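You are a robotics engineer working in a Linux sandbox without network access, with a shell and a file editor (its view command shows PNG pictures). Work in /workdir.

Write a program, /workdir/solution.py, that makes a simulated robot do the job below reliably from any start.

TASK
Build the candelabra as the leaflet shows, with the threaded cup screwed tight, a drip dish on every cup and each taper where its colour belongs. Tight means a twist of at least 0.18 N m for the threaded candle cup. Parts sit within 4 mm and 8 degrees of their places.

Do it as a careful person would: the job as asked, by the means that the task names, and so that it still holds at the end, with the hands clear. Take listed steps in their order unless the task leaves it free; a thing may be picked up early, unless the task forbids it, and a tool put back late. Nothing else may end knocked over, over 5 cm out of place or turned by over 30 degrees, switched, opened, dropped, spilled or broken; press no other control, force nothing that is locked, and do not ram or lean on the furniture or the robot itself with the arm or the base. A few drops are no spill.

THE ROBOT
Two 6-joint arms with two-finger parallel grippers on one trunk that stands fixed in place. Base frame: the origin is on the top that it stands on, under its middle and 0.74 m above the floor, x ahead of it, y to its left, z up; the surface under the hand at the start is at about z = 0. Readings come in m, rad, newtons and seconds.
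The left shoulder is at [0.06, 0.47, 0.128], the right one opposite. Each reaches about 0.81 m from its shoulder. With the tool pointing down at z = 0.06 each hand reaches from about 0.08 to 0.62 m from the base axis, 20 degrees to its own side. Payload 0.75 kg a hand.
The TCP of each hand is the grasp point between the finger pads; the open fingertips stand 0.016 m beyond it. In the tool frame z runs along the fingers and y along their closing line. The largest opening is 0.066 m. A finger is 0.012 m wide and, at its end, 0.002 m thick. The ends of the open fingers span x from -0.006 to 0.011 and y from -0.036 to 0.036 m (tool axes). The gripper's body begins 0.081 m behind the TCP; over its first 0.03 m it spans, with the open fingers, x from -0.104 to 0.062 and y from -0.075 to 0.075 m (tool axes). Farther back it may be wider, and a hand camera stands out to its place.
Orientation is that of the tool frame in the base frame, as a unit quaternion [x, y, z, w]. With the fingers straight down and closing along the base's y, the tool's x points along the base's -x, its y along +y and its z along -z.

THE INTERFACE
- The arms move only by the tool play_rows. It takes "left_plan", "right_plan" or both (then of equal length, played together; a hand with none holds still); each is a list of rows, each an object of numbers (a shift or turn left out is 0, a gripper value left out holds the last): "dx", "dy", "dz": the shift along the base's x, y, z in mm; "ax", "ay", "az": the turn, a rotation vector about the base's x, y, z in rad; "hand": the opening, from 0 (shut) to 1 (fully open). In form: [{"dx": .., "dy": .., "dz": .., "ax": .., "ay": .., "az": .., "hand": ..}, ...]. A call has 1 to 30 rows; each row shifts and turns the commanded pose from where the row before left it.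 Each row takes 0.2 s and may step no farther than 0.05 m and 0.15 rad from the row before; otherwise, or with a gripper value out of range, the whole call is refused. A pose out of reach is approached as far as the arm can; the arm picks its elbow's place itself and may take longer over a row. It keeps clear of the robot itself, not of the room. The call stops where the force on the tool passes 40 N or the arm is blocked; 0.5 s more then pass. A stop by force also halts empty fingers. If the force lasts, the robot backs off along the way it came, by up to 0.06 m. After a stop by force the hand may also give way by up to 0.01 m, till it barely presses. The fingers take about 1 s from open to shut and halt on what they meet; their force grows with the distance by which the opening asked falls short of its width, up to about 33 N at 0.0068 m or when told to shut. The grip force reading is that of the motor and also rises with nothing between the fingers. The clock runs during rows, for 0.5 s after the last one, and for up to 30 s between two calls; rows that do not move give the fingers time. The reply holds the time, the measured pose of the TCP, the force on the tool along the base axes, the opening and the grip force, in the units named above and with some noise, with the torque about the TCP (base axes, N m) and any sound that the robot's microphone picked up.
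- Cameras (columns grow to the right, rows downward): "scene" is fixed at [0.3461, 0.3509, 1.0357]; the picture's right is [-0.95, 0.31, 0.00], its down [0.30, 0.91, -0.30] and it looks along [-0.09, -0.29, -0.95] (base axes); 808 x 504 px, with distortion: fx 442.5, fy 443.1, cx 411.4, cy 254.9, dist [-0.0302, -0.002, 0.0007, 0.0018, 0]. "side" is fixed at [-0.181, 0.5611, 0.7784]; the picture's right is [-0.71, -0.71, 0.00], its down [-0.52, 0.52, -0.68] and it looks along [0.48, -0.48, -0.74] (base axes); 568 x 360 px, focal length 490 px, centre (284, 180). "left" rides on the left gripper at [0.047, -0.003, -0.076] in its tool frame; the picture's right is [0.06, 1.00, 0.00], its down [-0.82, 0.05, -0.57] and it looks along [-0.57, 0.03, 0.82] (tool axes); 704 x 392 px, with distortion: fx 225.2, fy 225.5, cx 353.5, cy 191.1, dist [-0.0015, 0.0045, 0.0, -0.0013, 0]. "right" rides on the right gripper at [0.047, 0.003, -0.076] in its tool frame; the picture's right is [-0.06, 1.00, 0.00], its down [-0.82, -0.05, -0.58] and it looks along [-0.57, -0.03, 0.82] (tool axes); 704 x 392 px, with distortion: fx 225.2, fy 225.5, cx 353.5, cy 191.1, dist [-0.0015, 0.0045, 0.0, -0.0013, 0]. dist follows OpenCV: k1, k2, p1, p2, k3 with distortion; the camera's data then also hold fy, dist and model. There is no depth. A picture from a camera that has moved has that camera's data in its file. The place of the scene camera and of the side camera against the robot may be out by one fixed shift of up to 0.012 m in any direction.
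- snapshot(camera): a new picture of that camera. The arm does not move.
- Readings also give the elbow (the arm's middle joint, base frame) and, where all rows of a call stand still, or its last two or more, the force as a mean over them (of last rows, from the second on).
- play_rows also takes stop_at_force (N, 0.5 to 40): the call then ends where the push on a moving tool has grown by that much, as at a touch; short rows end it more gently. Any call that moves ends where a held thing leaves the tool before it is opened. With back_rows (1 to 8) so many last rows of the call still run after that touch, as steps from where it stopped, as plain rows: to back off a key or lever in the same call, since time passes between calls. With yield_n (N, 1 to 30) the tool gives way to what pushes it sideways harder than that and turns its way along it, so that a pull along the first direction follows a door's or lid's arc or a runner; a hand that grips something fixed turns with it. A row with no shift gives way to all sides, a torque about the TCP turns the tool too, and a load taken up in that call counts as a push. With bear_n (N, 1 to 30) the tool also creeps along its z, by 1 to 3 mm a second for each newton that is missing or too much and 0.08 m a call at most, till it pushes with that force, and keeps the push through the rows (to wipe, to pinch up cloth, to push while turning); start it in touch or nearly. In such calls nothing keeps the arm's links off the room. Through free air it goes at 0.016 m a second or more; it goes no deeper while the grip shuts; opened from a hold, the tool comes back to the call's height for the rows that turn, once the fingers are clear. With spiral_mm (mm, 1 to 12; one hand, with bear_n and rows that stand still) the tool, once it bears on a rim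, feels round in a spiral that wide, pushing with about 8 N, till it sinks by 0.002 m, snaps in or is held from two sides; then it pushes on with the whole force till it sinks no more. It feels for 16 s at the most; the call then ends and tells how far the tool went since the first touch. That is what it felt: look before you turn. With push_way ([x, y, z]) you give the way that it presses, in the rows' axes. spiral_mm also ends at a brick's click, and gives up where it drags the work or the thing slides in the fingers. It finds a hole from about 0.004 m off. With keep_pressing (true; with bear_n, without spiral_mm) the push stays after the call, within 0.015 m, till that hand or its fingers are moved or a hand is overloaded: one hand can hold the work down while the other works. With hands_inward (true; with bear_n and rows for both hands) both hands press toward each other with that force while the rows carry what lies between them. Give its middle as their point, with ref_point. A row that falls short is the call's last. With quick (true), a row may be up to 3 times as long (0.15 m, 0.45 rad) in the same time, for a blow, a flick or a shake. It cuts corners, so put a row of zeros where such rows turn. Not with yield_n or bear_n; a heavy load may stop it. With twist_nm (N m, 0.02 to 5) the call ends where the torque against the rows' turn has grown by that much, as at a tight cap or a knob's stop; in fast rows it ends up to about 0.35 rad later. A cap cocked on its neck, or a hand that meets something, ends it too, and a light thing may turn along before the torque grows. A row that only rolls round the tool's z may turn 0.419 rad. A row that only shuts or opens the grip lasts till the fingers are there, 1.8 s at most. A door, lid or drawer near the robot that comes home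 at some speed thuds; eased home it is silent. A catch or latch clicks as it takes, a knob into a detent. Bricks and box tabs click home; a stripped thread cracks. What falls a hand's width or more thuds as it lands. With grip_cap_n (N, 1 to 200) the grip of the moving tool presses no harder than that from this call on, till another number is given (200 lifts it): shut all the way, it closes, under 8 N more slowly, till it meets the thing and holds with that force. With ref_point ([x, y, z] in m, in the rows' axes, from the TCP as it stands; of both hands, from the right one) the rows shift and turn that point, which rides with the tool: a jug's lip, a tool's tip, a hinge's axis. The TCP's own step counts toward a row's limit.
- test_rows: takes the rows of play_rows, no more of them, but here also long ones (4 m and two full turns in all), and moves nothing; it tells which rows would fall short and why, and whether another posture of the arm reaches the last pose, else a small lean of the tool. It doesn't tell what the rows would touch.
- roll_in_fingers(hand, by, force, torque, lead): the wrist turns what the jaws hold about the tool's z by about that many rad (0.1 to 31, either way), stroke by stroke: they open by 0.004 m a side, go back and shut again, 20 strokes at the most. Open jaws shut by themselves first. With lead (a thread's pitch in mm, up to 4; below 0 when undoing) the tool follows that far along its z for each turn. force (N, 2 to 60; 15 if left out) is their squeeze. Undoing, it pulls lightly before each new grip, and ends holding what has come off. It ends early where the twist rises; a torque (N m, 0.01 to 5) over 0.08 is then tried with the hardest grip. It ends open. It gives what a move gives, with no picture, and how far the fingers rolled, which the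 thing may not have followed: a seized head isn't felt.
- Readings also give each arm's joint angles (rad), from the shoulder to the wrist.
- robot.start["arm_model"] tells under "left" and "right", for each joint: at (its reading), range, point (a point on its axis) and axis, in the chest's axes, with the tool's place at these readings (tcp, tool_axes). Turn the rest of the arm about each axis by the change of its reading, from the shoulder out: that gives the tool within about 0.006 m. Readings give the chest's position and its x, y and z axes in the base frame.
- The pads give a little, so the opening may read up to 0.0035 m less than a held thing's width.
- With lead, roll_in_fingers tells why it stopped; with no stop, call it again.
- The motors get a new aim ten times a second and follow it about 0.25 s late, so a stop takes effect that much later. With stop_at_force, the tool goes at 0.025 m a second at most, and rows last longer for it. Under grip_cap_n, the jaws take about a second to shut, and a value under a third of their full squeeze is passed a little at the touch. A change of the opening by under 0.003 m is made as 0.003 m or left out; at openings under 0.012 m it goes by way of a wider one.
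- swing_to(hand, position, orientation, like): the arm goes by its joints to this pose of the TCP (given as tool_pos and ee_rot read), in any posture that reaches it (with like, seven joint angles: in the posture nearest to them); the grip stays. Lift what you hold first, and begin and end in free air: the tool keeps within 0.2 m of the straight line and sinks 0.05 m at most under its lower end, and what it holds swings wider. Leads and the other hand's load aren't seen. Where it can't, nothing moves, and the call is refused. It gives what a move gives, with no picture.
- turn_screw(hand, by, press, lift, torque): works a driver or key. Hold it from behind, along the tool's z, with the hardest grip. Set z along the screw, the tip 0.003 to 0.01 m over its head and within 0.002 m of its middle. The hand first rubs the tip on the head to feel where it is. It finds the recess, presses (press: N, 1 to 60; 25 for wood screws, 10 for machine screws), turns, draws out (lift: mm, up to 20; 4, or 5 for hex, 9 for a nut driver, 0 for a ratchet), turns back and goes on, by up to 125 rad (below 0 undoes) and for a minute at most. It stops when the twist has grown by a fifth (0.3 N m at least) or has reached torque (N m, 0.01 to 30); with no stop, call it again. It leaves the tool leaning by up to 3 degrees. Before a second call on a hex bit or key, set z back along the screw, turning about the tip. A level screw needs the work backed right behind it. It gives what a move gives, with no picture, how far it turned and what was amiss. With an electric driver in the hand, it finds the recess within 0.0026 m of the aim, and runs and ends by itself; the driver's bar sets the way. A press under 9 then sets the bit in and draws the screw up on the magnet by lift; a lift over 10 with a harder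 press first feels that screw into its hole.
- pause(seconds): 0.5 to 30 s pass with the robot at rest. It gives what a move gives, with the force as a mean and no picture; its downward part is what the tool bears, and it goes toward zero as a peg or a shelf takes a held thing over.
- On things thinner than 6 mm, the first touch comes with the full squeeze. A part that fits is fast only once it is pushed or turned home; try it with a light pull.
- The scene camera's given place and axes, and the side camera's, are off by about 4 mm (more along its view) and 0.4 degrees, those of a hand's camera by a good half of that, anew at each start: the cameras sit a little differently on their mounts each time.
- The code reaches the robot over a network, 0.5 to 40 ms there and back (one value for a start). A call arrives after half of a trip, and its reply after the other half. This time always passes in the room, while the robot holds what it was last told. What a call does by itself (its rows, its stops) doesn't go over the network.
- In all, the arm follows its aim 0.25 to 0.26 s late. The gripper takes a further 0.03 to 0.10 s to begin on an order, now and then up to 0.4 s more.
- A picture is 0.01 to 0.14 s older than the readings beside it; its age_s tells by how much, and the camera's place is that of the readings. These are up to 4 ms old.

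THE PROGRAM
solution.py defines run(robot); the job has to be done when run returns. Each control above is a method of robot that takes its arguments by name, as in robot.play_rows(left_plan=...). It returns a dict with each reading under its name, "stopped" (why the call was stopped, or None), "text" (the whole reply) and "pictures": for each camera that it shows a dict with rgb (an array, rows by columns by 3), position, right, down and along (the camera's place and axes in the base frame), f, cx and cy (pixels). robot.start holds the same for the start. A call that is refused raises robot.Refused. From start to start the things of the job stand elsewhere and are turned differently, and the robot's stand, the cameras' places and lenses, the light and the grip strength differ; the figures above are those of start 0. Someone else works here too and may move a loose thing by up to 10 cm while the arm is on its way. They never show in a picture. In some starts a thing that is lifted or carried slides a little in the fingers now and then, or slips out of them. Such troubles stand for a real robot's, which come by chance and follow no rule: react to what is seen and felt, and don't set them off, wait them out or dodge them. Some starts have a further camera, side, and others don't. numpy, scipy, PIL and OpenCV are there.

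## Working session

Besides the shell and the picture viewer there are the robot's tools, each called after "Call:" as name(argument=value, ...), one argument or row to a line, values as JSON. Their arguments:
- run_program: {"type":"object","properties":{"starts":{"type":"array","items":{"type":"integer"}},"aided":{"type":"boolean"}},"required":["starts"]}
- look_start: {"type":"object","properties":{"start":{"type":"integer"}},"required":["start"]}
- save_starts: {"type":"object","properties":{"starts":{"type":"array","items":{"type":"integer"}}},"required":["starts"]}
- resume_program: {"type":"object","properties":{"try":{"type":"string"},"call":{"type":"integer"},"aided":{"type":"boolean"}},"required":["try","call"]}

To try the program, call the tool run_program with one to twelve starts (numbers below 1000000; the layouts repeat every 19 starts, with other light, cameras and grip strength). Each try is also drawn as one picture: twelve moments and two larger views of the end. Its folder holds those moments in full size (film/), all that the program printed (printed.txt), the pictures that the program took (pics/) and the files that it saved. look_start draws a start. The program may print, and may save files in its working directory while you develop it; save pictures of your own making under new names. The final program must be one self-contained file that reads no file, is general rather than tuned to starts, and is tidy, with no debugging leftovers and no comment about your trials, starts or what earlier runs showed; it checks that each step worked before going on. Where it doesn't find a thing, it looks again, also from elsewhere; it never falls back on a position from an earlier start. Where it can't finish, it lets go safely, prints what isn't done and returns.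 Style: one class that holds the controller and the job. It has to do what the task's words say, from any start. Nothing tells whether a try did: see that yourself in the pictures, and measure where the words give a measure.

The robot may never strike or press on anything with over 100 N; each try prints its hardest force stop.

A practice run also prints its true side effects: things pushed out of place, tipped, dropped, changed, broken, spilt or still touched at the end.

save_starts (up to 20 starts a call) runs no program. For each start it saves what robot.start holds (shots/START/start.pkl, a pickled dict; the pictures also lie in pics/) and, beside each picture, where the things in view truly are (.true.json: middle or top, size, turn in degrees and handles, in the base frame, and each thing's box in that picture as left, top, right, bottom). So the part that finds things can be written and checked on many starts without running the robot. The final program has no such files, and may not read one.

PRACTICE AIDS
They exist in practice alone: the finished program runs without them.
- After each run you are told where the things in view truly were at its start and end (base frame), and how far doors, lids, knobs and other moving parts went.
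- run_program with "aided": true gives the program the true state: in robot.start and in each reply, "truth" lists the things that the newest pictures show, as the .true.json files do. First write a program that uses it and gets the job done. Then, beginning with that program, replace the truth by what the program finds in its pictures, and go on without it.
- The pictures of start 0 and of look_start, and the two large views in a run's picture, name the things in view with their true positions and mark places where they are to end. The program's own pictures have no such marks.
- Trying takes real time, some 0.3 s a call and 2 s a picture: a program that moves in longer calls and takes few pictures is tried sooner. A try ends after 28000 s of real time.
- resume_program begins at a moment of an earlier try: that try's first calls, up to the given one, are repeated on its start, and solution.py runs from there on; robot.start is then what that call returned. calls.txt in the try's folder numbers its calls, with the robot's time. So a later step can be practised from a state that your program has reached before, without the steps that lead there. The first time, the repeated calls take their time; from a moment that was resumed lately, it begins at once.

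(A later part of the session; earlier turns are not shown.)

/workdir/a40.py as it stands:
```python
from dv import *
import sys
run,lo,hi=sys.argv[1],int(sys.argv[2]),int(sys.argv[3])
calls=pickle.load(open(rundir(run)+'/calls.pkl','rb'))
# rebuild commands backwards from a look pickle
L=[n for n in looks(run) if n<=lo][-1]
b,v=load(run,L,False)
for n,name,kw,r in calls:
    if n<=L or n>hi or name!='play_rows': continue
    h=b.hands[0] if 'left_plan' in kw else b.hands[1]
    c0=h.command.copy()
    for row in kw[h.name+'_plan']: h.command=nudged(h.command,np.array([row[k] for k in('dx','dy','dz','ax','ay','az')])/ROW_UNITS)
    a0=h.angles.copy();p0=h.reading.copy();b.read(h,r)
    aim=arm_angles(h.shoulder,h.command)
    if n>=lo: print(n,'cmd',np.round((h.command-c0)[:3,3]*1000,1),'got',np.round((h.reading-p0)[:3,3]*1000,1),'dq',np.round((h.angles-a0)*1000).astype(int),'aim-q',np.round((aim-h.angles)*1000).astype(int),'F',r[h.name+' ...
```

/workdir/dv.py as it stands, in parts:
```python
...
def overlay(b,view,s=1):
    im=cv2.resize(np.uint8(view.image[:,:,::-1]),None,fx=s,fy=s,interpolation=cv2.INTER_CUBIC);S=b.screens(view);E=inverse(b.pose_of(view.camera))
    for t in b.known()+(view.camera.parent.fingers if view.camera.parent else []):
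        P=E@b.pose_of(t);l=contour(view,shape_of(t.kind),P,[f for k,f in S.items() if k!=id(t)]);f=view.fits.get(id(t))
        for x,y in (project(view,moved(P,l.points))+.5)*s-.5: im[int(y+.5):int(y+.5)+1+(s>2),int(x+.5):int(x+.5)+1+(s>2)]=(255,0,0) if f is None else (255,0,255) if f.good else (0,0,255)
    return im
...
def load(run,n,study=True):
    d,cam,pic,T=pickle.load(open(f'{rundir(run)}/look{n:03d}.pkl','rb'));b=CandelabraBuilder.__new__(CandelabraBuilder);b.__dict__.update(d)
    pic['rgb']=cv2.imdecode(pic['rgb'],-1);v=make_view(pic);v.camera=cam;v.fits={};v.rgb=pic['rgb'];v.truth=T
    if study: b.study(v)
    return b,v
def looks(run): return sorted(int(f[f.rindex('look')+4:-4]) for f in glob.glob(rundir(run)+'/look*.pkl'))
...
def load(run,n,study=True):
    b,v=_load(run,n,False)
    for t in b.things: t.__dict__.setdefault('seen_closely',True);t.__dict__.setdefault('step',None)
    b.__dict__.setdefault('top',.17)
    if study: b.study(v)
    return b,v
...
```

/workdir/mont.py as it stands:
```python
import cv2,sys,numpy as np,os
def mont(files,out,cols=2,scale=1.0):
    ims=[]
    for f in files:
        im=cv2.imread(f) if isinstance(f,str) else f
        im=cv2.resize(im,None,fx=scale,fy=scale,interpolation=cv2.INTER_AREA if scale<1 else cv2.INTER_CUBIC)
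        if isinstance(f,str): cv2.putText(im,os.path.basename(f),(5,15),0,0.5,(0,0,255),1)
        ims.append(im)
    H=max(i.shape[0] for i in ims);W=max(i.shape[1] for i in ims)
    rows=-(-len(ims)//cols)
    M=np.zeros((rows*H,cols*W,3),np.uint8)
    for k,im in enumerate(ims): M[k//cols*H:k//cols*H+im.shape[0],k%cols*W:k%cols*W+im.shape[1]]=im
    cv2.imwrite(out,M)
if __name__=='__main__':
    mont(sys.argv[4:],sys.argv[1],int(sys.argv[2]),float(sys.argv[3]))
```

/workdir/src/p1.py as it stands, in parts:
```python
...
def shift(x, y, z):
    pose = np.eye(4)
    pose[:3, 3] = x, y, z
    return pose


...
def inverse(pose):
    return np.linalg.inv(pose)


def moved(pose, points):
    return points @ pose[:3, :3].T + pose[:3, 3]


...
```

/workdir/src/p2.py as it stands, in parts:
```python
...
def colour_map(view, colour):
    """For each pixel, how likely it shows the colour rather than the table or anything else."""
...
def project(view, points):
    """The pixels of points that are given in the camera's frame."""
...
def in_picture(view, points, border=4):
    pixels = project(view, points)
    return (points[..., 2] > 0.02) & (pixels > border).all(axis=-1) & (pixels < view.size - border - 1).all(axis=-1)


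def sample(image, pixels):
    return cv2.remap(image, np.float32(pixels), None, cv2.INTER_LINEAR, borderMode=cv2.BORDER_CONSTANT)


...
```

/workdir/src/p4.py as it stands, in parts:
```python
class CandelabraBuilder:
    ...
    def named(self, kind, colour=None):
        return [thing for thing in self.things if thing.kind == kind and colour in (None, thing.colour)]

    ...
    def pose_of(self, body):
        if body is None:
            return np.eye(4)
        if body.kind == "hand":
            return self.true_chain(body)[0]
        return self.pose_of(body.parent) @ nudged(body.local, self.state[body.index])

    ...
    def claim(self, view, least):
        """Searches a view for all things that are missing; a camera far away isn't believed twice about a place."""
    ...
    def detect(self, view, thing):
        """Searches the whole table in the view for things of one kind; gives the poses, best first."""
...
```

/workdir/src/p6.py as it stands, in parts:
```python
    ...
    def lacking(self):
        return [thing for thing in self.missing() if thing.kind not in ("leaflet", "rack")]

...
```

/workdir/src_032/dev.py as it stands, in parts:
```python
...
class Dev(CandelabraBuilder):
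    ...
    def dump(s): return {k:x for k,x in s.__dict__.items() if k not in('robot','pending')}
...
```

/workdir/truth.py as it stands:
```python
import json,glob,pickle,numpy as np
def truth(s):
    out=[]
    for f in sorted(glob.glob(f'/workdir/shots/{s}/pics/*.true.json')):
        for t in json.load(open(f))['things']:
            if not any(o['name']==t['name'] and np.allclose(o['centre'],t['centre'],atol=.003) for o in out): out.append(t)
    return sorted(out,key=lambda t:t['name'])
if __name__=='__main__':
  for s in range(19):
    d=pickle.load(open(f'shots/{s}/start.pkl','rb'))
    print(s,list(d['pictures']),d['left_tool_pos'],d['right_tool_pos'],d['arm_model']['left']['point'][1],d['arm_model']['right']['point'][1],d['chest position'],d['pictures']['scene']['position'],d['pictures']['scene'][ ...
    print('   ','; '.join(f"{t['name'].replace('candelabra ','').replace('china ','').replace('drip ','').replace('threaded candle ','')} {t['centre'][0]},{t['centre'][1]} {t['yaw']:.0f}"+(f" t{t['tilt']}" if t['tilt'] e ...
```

View /workdir/v/z.png

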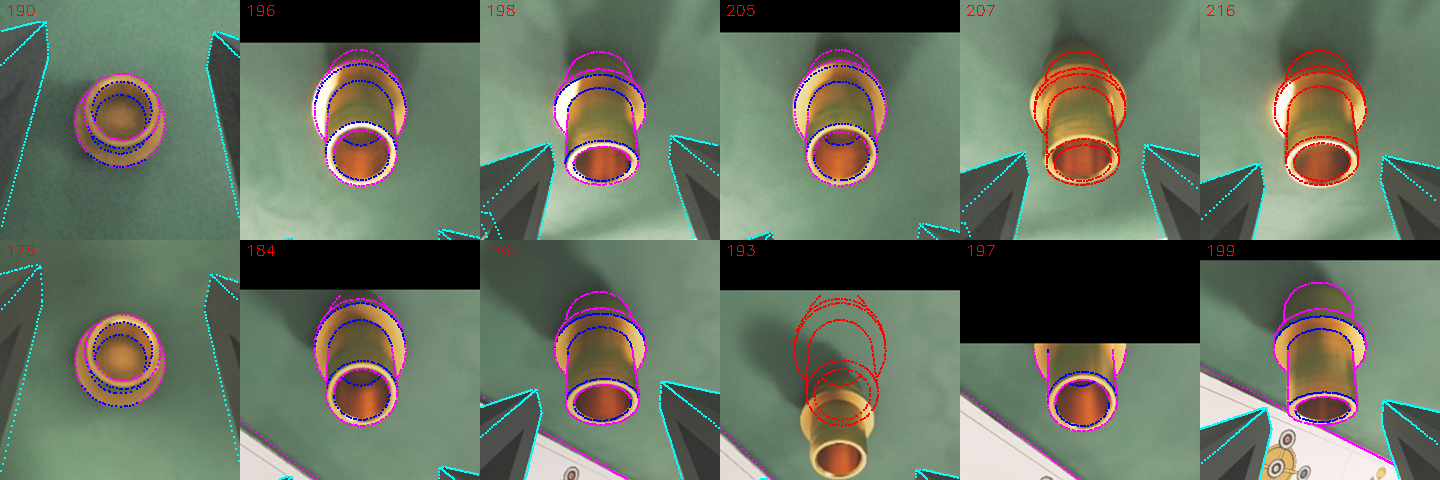

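```bash
cd /workdir; cat a58.py; python a40.py 032_start6 194 200; python a40.py 032_start6 204 209;  python a40.py 032_start16 182 188; python a58.py 032 | cut -c1-700
```

```text
from dv import *
import sys,re
# misses of every grip: after each call from the last look to the closing
def grips(run):
    d=rundir(run);calls={c[0]:c for c in pickle.load(open(d+'/calls.pkl','rb'))};L=looks(run);leg=None
    for l in open(d+'/log.txt'):
        w=l.split()
        if len(w)>2 and w[2]=='leg': leg=int(w[0]),w[3] if w[3] not in('long','short') else w[3]+' arm'
        if len(w)>2 and leg and (w[2]=='grip' or 'something is in' in l):
            n=int(w[0]);ls=[x for x in L if leg[0]<x<n]
            if not ls: continue
            b0=load(run,ls[0],False)[0]
            b,v=load(run,ls[-1],False);h=v.camera.parent;take=b.attempt
            i=min([i for i,t in enumerate(b0.things) if t.kind==leg[1] and t.local is not None],key=lambda i:np.linalg.norm(mid(b0,b0.things[i])[:2]-take[:2,3]))
            held=inverse(take)@b0.pose_of(b0.things[i]);b.study(v,[b.things[i]]);out=[]
            for k in range(ls[-1],n+1):
                if calls[k][1]!='snapshot': b.read(h,calls[k][3])
                out.append(-difference(b.pose_of(b.things[i])@inverse(held),b.pose_of(h))[:3]*1000)
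            yield n,leg[1],h.name,len(ls),out,l.split()[-1]
            leg=None
if __name__=='__main__':
  for run in sys.argv[1:]:
    for n,k,h,nl,out,res in grips(run): print(run[-3:],n,k[:4],h[0],nl,' '.join('(%.1f %.1f %.1f)'%tuple(o) for o in out[1:]),res)
194 cmd [ 62.8 523.7 -47.2] got [ 59.9 519.8 -51.8] dq [1455  810 -594  441 -442 -872] aim-q [ -3   3 -20   9  -1 -17] F [-5.4, -6.7, -3.1]
195 cmd [-132.2  155.6 -128.6] got [-133.4  155.  -130.5] dq [ 373  455 -317  -23 -161 -207] aim-q [ -4   2 -29  -2   8  -5] F [-3.2, -11.4, -0.8]
197 cmd [  0.3  -6.5 -54. ] got [ -0.3  -3.  -47.9] dq [ -2  48  72  22 -81 -52] aim-q [-9  1 -7  5  4 -3] F [-0.3, 2.8, 3.7]
199 cmd [  3.2   2.8 -12.8] got [  3.5   3.4 -13.1] dq [ -5  18  14  14 -45 -11] aim-q [-8 -3 -2  4  3 -7] F [1.0, 1.8, 3.2]
200 cmd [0. 0. 0.] got [ 0.5  0.1 -1.4] dq [-1  1  3  2 -5 -3] aim-q [-7 -4 -5  2  8 -4] F [1.8, 3.7, 4.2]
204 cmd [ -1.9  -1.6 -30.3] got [ 0.2 -1.4 -2.5] dq [ -24  159 -283   51  271 -296] aim-q [  1   4 -31   5  15   0] F [-6.1, -15.7, -3.0]
206 cmd [ -8.    2.  -52.4] got [ -5.9   2.5 -45.9] dq [ 12  37  82   3 -95 -36] aim-q [ 5 -2  2  5 -8 -8] F [1.4, 2.9, 2.9]
208 cmd [  5.8  -0.6 -16.5] got [  2.9   0.3 -16.9] dq [ -3   9  38   1 -48 -40] aim-q [ -1  -8  15  10 -16  -8] F [1.2, 3.6, 3.0]
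209 cmd [0. 0. 0.] got [-0.1 -0.3 -1.6] dq [-1  0  7  2 -6  0] aim-q [ -1  -8   8   7 -10  -7] F [2.2, 5.2, 6.1]
182 cmd [330.1 414.1 -87.1] got [324.6 411.8 -91.7] dq [1094 1109 -984   61 -481 -127] aim-q [ -3  12 -42   6  14 -13] F [-9.6, -6.6, -3.9]
183 cmd [-84.4 211.1 -85.9] got [-82.5 210.5 -90.2] dq [ 339  348 -303   19 -155  -38] aim-q [ -3   9 -50   6  25 -14] F [-10.8, -13.3, -2.0]
185 cmd [  0.9  -5.7 -51.1] got [ -0.3  -2.5 -44.1] dq [  -3   10  123    6 -118  -13] aim-q [ -7   2 -17   8  10 -12] F [3.6, 3.8, 1.4]
187 cmd [ -2.8   4.4 -16.7] got [ -0.5   1.9 -16.8] dq [  1   7  46   6 -63  -6] aim-q [ -2   1 -16   9   6 -12] F [2.8, 2.7, 2.9]
188 cmd [0. 0. 0.] got [-1.3 -0.5 -6.5] dq [  0   0  22   5 -21   0] aim-q [ -3   1 -37   3  27 -12] F [1.4, 0.8, 1.7]
032 75 long l 2 (0.2 0.1 -0.1) (0.8 0.6 -1.3) 36.30
032 112 bead l 2 (0.1 0.3 -0.8) (0.1 0.7 -2.4) 37.40
032 146 shor l 2 (0.3 0.8 -1.2) (0.0 1.6 -1.4) 35.50
032 174 coll l 2 (-1.0 0.5 -0.6) (-0.2 0.3 -0.4) 42.00
032 200 cup l 2 (-0.3 -0.2 1.0) (-0.5 0.1 -0.1) 26.60
032 220 cup l 2 (1.2 0.2 -0.8) (0.6 0.1 -2.7) 27.40
032 301 dish l 2 (0.2 -0.6 -1.8) (0.8 0.2 -3.1) 50.90
032 328 dish l 2 (-0.7 -0.9 -0.2) (-0.7 -0.5 -2.7) 51.50
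032 358 dish l 2 (-0.0 0.1 -1.3) (0.2 -0.4 -1.4) 50.70
032 391 dish l 2 (-0.3 -0.4 0.4) (3.4 -0.6 -0.3) 51.50
032 427 dish r 2 (-2.4 -0.8 1.4) (-1.0 -0.2 1.5) (-1.3 -0.4 1.0) (-0.7 0.0 1.0) 51.10
032 555 dish l 2 (0.7 -0.1 0.2) (0.5 0.5 -0.8) 51.10
032 588 tape l 2 (0.9 -0.9 1.6) (2.4 -0.2 -2.3) (-0.5 1.9 -3.3) (-0.2 -1.7 -1.1) (-0.6 -2.2 -1.0) 16.50
032 620 tape r 2 (0.1 0.2 0.6) (-1.3 -0.7 -2.4) 17.50
032 643 tape l 2 (0.4 1.6 -5.3) (0.4 2.0 -9.7) 17.70
032 688 tape l 2 (-0.4 -0.4 -0.2) (-0.3 0.3 -1.7) 17.50
032 724 tape l 2 (-1.6 1.1 -3.5) (0.4 -1.0 -3.6) (1.3 -1.1 -3.6) 17.50
032 757 tape l 2 (0.9 0.3 1.2) (0.5 0.3 -0.2) 17.30
```

```bash
cd /workdir; cat > a77.py <<'E'
from dv import *
ims=[]
for run,ns in (('032_start2',(0,2,3)),('032_start15',(0,2,3)),('031_start8',(0,2,3))):
    L=looks(run);print(run,L[:7])
    for n in (L[0],*[x for x in L[:7] if load(run,x,False)[1].camera.kind=='left'][:2]):
        b,v=load(run,n);l=b.named('leaflet')[0];was=l.local is not None;l.local=None
        b.claim(v,.62);keep=l.local;l.local=None;D=b.detect(v,l)
        print(n,v.camera.kind,was,[('%.2f %.2f'%(s,f.agreement),np.round(p[:2,3]*1000).tolist(),f.size) for s,f,p in D[:3]]);l.local=keep
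        im=overlay(b,v);cm=np.uint8(colour_map(v,'white')*255);ims+=[cv2.resize(im,(470,280))]
cv2.imwrite('v/o.png',np.vstack([np.hstack(ims[i:i+3]) for i in range(0,9,3)]))
E
python a77.py
```

```text
032_start2 [5, 6, 9, 12, 17, 20, 25]
5 scene False [('0.22 0.24', [529.0, 382.0], np.int64(274)), ('0.21 0.19', [551.0, 390.0], np.int64(268)), ('0.21 0.19', [567.0, 385.0], np.int64(262))]
9 left False [('0.64 0.56', [496.0, 253.0], np.int64(215)), ('0.49 0.56', [435.0, 255.0], np.int64(149)), ('0.46 0.46', [483.0, 259.0], np.int64(211))]
12 left True [('0.22 0.20', [428.0, -208.0], np.int64(131)), ('0.20 0.18', [459.0, -208.0], np.int64(143)), ('0.19 0.10', [509.0, -266.0], np.int64(108))]
032_start15 [6, 7, 10, 13, 18, 21, 26]
6 scene False [('0.80 0.67', [545.0, 242.0], np.int64(282)), ('0.46 0.31', [548.0, 321.0], np.int64(270)), ('0.46 0.35', [549.0, 349.0], np.int64(253))]
10 left False [('0.39 0.41', [582.0, 347.0], np.int64(232)), ('0.32 0.38', [569.0, 360.0], np.int64(240)), ('0.32 0.36', [555.0, 373.0], np.int64(247))]
13 left False [('0.16 0.12', [584.0, -329.0], np.int64(113)), ('0.15 0.15', [595.0, -349.0], np.int64(119)), ('0.14 0.09', [581.0, -348.0], np.int64(117))]
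031_start8 [5, 6, 9, 12, 17, 20, 25]
5 scene False [('0.26 0.22', [629.0, 66.0], np.int64(250)), ('0.24 0.20', [708.0, 171.0], np.int64(211)), ('0.24 0.22', [586.0, 121.0], np.int64(288))]
9 left False [('0.51 0.73', [546.0, 302.0], np.int64(165)), ('0.49 0.52', [546.0, 313.0], np.int64(163)), ('0.34 0.28', [569.0, 197.0], np.int64(214))]
12 left False [('0.22 0.28', [503.0, -207.0], np.int64(104)), ('0.20 0.24', [472.0, -224.0], np.int64(143)), ('0.20 0.22', [482.0, -191.0], np.int64(113))]
```

View /workdir/v/o.png

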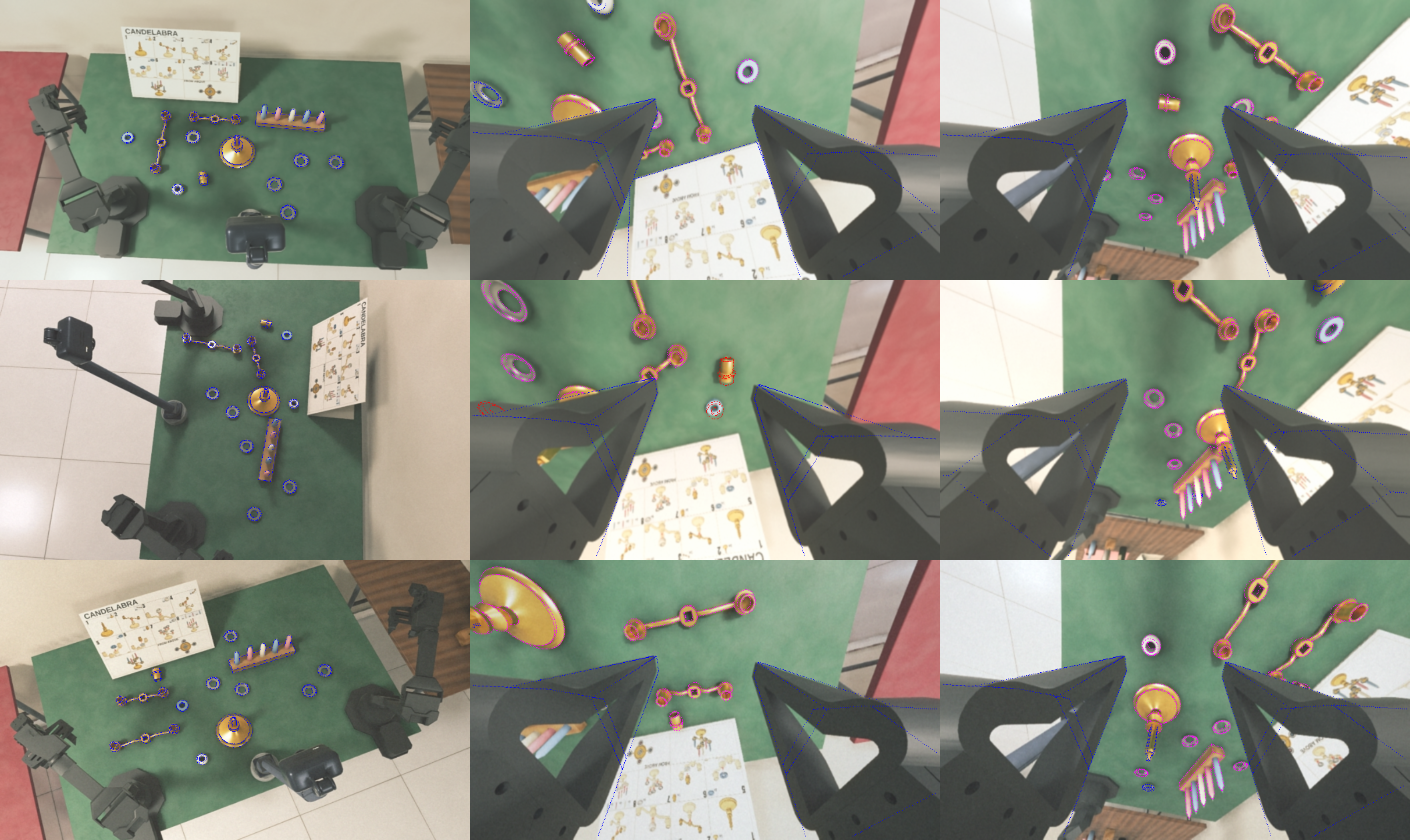

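```bash
cd /workdir; cat > a78.py <<'E'
from dv import *
LE=pickle.load(open('leaf.pkl','rb'));LE[2]=shift(.496,.253,0);LE[8]=shift(.546,.302,0);LE[15]=shift(.545,.242,0);pickle.dump(LE,open('leaf.pkl','wb'))
for d in sorted(glob.glob('runs/03[12]_*')):
    s=int(d.split('start')[1]);out=[]
    for n in looks(d)[:3]:
        b,v=load(d,n,False);X=moved(inverse(b.pose_of(v.camera))@LE[s],np.array([[.012,y,.018] for y in np.linspace(-.18,.18,25)]));X=X[in_picture(v,X)]
        if len(X)>5: px=project(v,X)[None];out.append('%s %s %.2f'%(v.camera.kind[:2],np.percentile(sample(v.tints,px)[0],60,axis=0),np.percentile(sample(colour_map(v,'white'),px),60)))
    print(d[5:],' '.join(out))
b,v=load('032_start4',408,False);print(v.tints[[150,160,170,180,190],:,:][:,300:420:10].reshape(-1,3)[::4])
X=moved(inverse(b.pose_of(v.camera)),np.array([[.203+r*np.cos(a),-.088+r*np.sin(a),.005] for r in (.017,.02,.023,.026) for a in (0,2,4)]));px=project(v,X)[None];print(sample(v.tints,px)[0],sample(colour_map(v,'grey'),px))
t=b.lacking()[0];print([('%.2f %.2f'%(s,f.agreement),np.round(p[:3,3]*1000).tolist(),f.size) for s,f,p in b.detect(v,t)[:4]])
E
python a78.py
```

```text
031_start0 sc [0.28 0.1  0.73] 0.91 si [0.28 0.15 0.66] 0.90 le [0.26 0.19 0.44] 0.81
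031_start1 sc [0.27 0.14 0.69] 0.92 si [0.28 0.15 0.62] 0.90 le [0.25 0.2  0.35] 0.69
031_start10 sc [0.26 0.1  0.71] 0.91 si [0.27 0.14 0.66] 0.92 le [0.24 0.2  0.44] 0.70
031_start11 sc [0.27 0.19 0.51] 0.82 si [0.26 0.15 0.61] 0.91 le [ 0.11  0.06 -0.1 ] 0.01
031_start12 sc [0.27 0.11 0.73] 0.92 si [0.26 0.11 0.71] 0.92 le [0.26 0.19 0.51] 0.82
031_start13 sc [0.26 0.1  0.73] 0.92 si [0.25 0.17 0.68] 0.90 le [0.21 0.26 0.29] 0.07
031_start4 sc [0.25 0.18 0.59] 0.87 si [0.27 0.11 0.7 ] 0.92 le [0.22 0.19 0.35] 0.73
031_start5 sc [0.28 0.14 0.68] 0.92 si [0.27 0.14 0.67] 0.92 le [0.24 0.2  0.34] 0.70
031_start6 sc [0.27 0.09 0.72] 0.90 si [0.28 0.14 0.65] 0.91 le [0.27 0.17 0.4 ] 0.83
031_start7 sc [0.27 0.1  0.73] 0.91 si [0.28 0.15 0.5 ] 0.88 le [0.26 0.16 0.53] 0.88
031_start8 sc [0.27 0.14 0.68] 0.92 si [0.29 0.14 0.59] 0.89 le [0.25 0.19 0.37] 0.73
031_start9 sc [0.27 0.18 0.46] 0.84 si [0.29 0.13 0.67] 0.91 le [0.28 0.17 0.32] 0.82
032_start11 sc [0.27 0.19 0.51] 0.82 si [0.26 0.15 0.61] 0.91 le [ 0.12  0.06 -0.09] 0.02
032_start14 sc [0.26 0.14 0.65] 0.92 si [0.27 0.15 0.62] 0.91 le [0.24 0.2  0.36] 0.69
032_start15 sc [0.26 0.09 0.72] 0.91 si [ 0.24  0.15 -0.31] 0.02 le [0.26 0.2  0.46] 0.73
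032_start16 sc [0.25 0.17 0.59] 0.89 si [0.24 0.08 0.67] 0.88 le [0.25 0.19 0.34] 0.77
032_start17 sc [0.26 0.16 0.65] 0.91 si [0.28 0.13 0.66] 0.91 le [0.26 0.17 0.47] 0.87
032_start18 sc [0.26 0.15 0.67] 0.92 si [0.28 0.15 0.6 ] 0.89 le [0.26 0.2  0.45] 0.74
032_start2 sc [0.26 0.15 0.66] 0.91 si [0.24 0.15 0.64] 0.91 le [ 0.06  0.01 -0.14] 0.00
032_start3 sc [0.27 0.1  0.77] 0.91 si [0.28 0.13 0.72] 0.92 le [0.27 0.16 0.55] 0.90
032_start4 sc [0.25 0.18 0.59] 0.87 si [0.27 0.11 0.7 ] 0.92 le [0.23 0.19 0.35] 0.73
032_start5 sc [0.28 0.14 0.68] 0.92 si [0.27 0.14 0.67] 0.92 le [0.24 0.2  0.34] 0.70
032_start6 sc [0.27 0.09 0.72] 0.90 si [0.28 0.14 0.65] 0.91 le [0.27 0.17 0.39] 0.83
032_start7 sc [0.27 0.1  0.73] 0.91 si [0.28 0.15 0.5 ] 0.86 le [0.26 0.17 0.54] 0.88
[[ 0.01  0.01  0.03]
 [ 0.19  0.13  0.09]
 [ 0.26  0.14  0.12]
 [-0.02 -0.01  0.03]
 [ 0.25  0.14  0.16]
 [ 0.22  0.13 -0.23]
 [-0.01 -0.    0.04]
 [ 0.08  0.06 -0.52]
 [-0.01  0.02 -0.46]
 [-0.02 -0.01  0.04]
 [-0.   -0.01 -0.03]
 [-0.04 -0.02  0.  ]
 [-0.03 -0.01  0.04]
 [ 0.01  0.    0.04]
 [-0.03 -0.01  0.03]]
[[ 0.24  0.16  0.22]
 [ 0.23  0.17  0.25]
 [ 0.23  0.15  0.22]
 [ 0.25  0.15  0.17]
 [ 0.26  0.14  0.12]
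 [ 0.25  0.15  0.2 ]
 [ 0.25  0.14 -0.09]
 [ 0.25  0.11 -0.12]
 [ 0.25  0.14  0.15]
 [ 0.21  0.14  0.18]
 [ 0.21  0.14 -0.4 ]
 [ 0.25  0.15  0.13]] [[0.89 0.88 0.9  0.9  0.89 0.9  0.86 0.87 0.9  0.91 0.75 0.89]]
[('0.85 0.83', [202.0, -89.0, 12.0], np.int64(167)), ('0.85 0.82', [202.0, -89.0, 12.0], np.int64(169)), ('0.84 0.82', [202.0, -89.0, 12.0], np.int64(165)), ('0.83 1.00', [202.0, -88.0, 0.0], np.int64(188))]
```

```bash
cd /workdir && wc -l src/*.py && cat build.sh && cat m29.py && cat ed.py && ls
```

```text
    46 src/dev.py
   179 src/p1.py
   289 src/p2.py
   178 src/p3.py
   318 src/p4.py
   351 src/p5.py
   578 src/p6.py
  1939 total
#!/bin/bash
cd /workdir; if [ "$1" = final ]; then cat src/p?.py > solution.py; else cat src/p?.py src/dev.py $1 > solution.py; fi; python -c "import ast;ast.parse(open('solution.py').read())"
def guard(b):
    t=b.__class__.tried
    def tried(s,a):
        ok=t(s,a);s.ntrouble=getattr(s,'ntrouble',0)+(not ok)
        if s.ntrouble>=8 or TAP.n>1100 and not s.done: raise SystemError('too much trouble')
        return ok
    b.__class__.tried=tried
def MAIN(b): guard(b);b.build()
def sub(f,a,b,n=1):
    f='/workdir/src/'+f+'.py';s=open(f).read();assert s.count(a)>=1,(f,a);assert n==0 or s.count(a)==1,('many',f,a);open(f,'w').write(s.replace(a,b))
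def between(f,a,b,new):
    f='/workdir/src/'+f+'.py';s=open(f).read();i=s.index(a);j=s.index(b,i+1) if b else len(s);open(f,'w').write(s[:i]+new+s[j:])
L.sh
P.sh
S.sh
a1.py
a10.py
a11.py
a12.py
a13.py
a14.py
a15.py
a16.py
a17.py
a18.py
a19.py
a2.py
a20.py
a21.py
a22.py
a23.py
a24.py
a25.py
a26.py
a27.py
a28.py
a29.py
a3.py
a30.py
a31.py
a4.py
a40.py
a41.py
a42.py
a43.py
a44.py
a45.py
a46.py
a47.py
a48.py
a49.py
a5.py
a50.py
a51.py
a52.py
a53.py
a54.py
a55.py
a56.py
a57.py
a58.py
a59.py
a6.py
a60.py
a61.py
a62.py
a63.py
a64.py
a65.py
a66.py
a67.py
a68.py
a69.py
a7.py
a70.py
a71.py
a72.py
a73.py
a74.py
a75.py
a76.py
a77.py
a78.py
a8.py
a9.py
all.py
armres.npy
ba.pkl
ba.py
ba0.pkl
base.py
build.sh
col.pkl
dims.json
dims0.json
dv.py
e1.py
e2.py
e3.py
e4.py
e6.py
e7.py
e8.py
e_1.py
e_2.py
e_3.py
e_4.py
e_5.py
e_6.py
e_7.py
ed.py
fing.py
fr.pkl
k0.py
kin.py
leaf.pkl
leaf2.pkl
lg.py
m1.py
m2.py
m20.py
m21.py
m22.py
m23.py
m24.py
m25.py
m26.py
m27.py
m28.py
m29.py
m3.py
m4.py
models.py
mont.py
pics
plot.py
runs
selfd.pkl
sh1.py
shots
solution.py
src
src_030
src_031
src_032
src_032pre
src_ctx3
src_ctx4
src_ctx5
start0
t1.py
tap.npy
truth.py
v
vis.py
z1.py
z2.py
```

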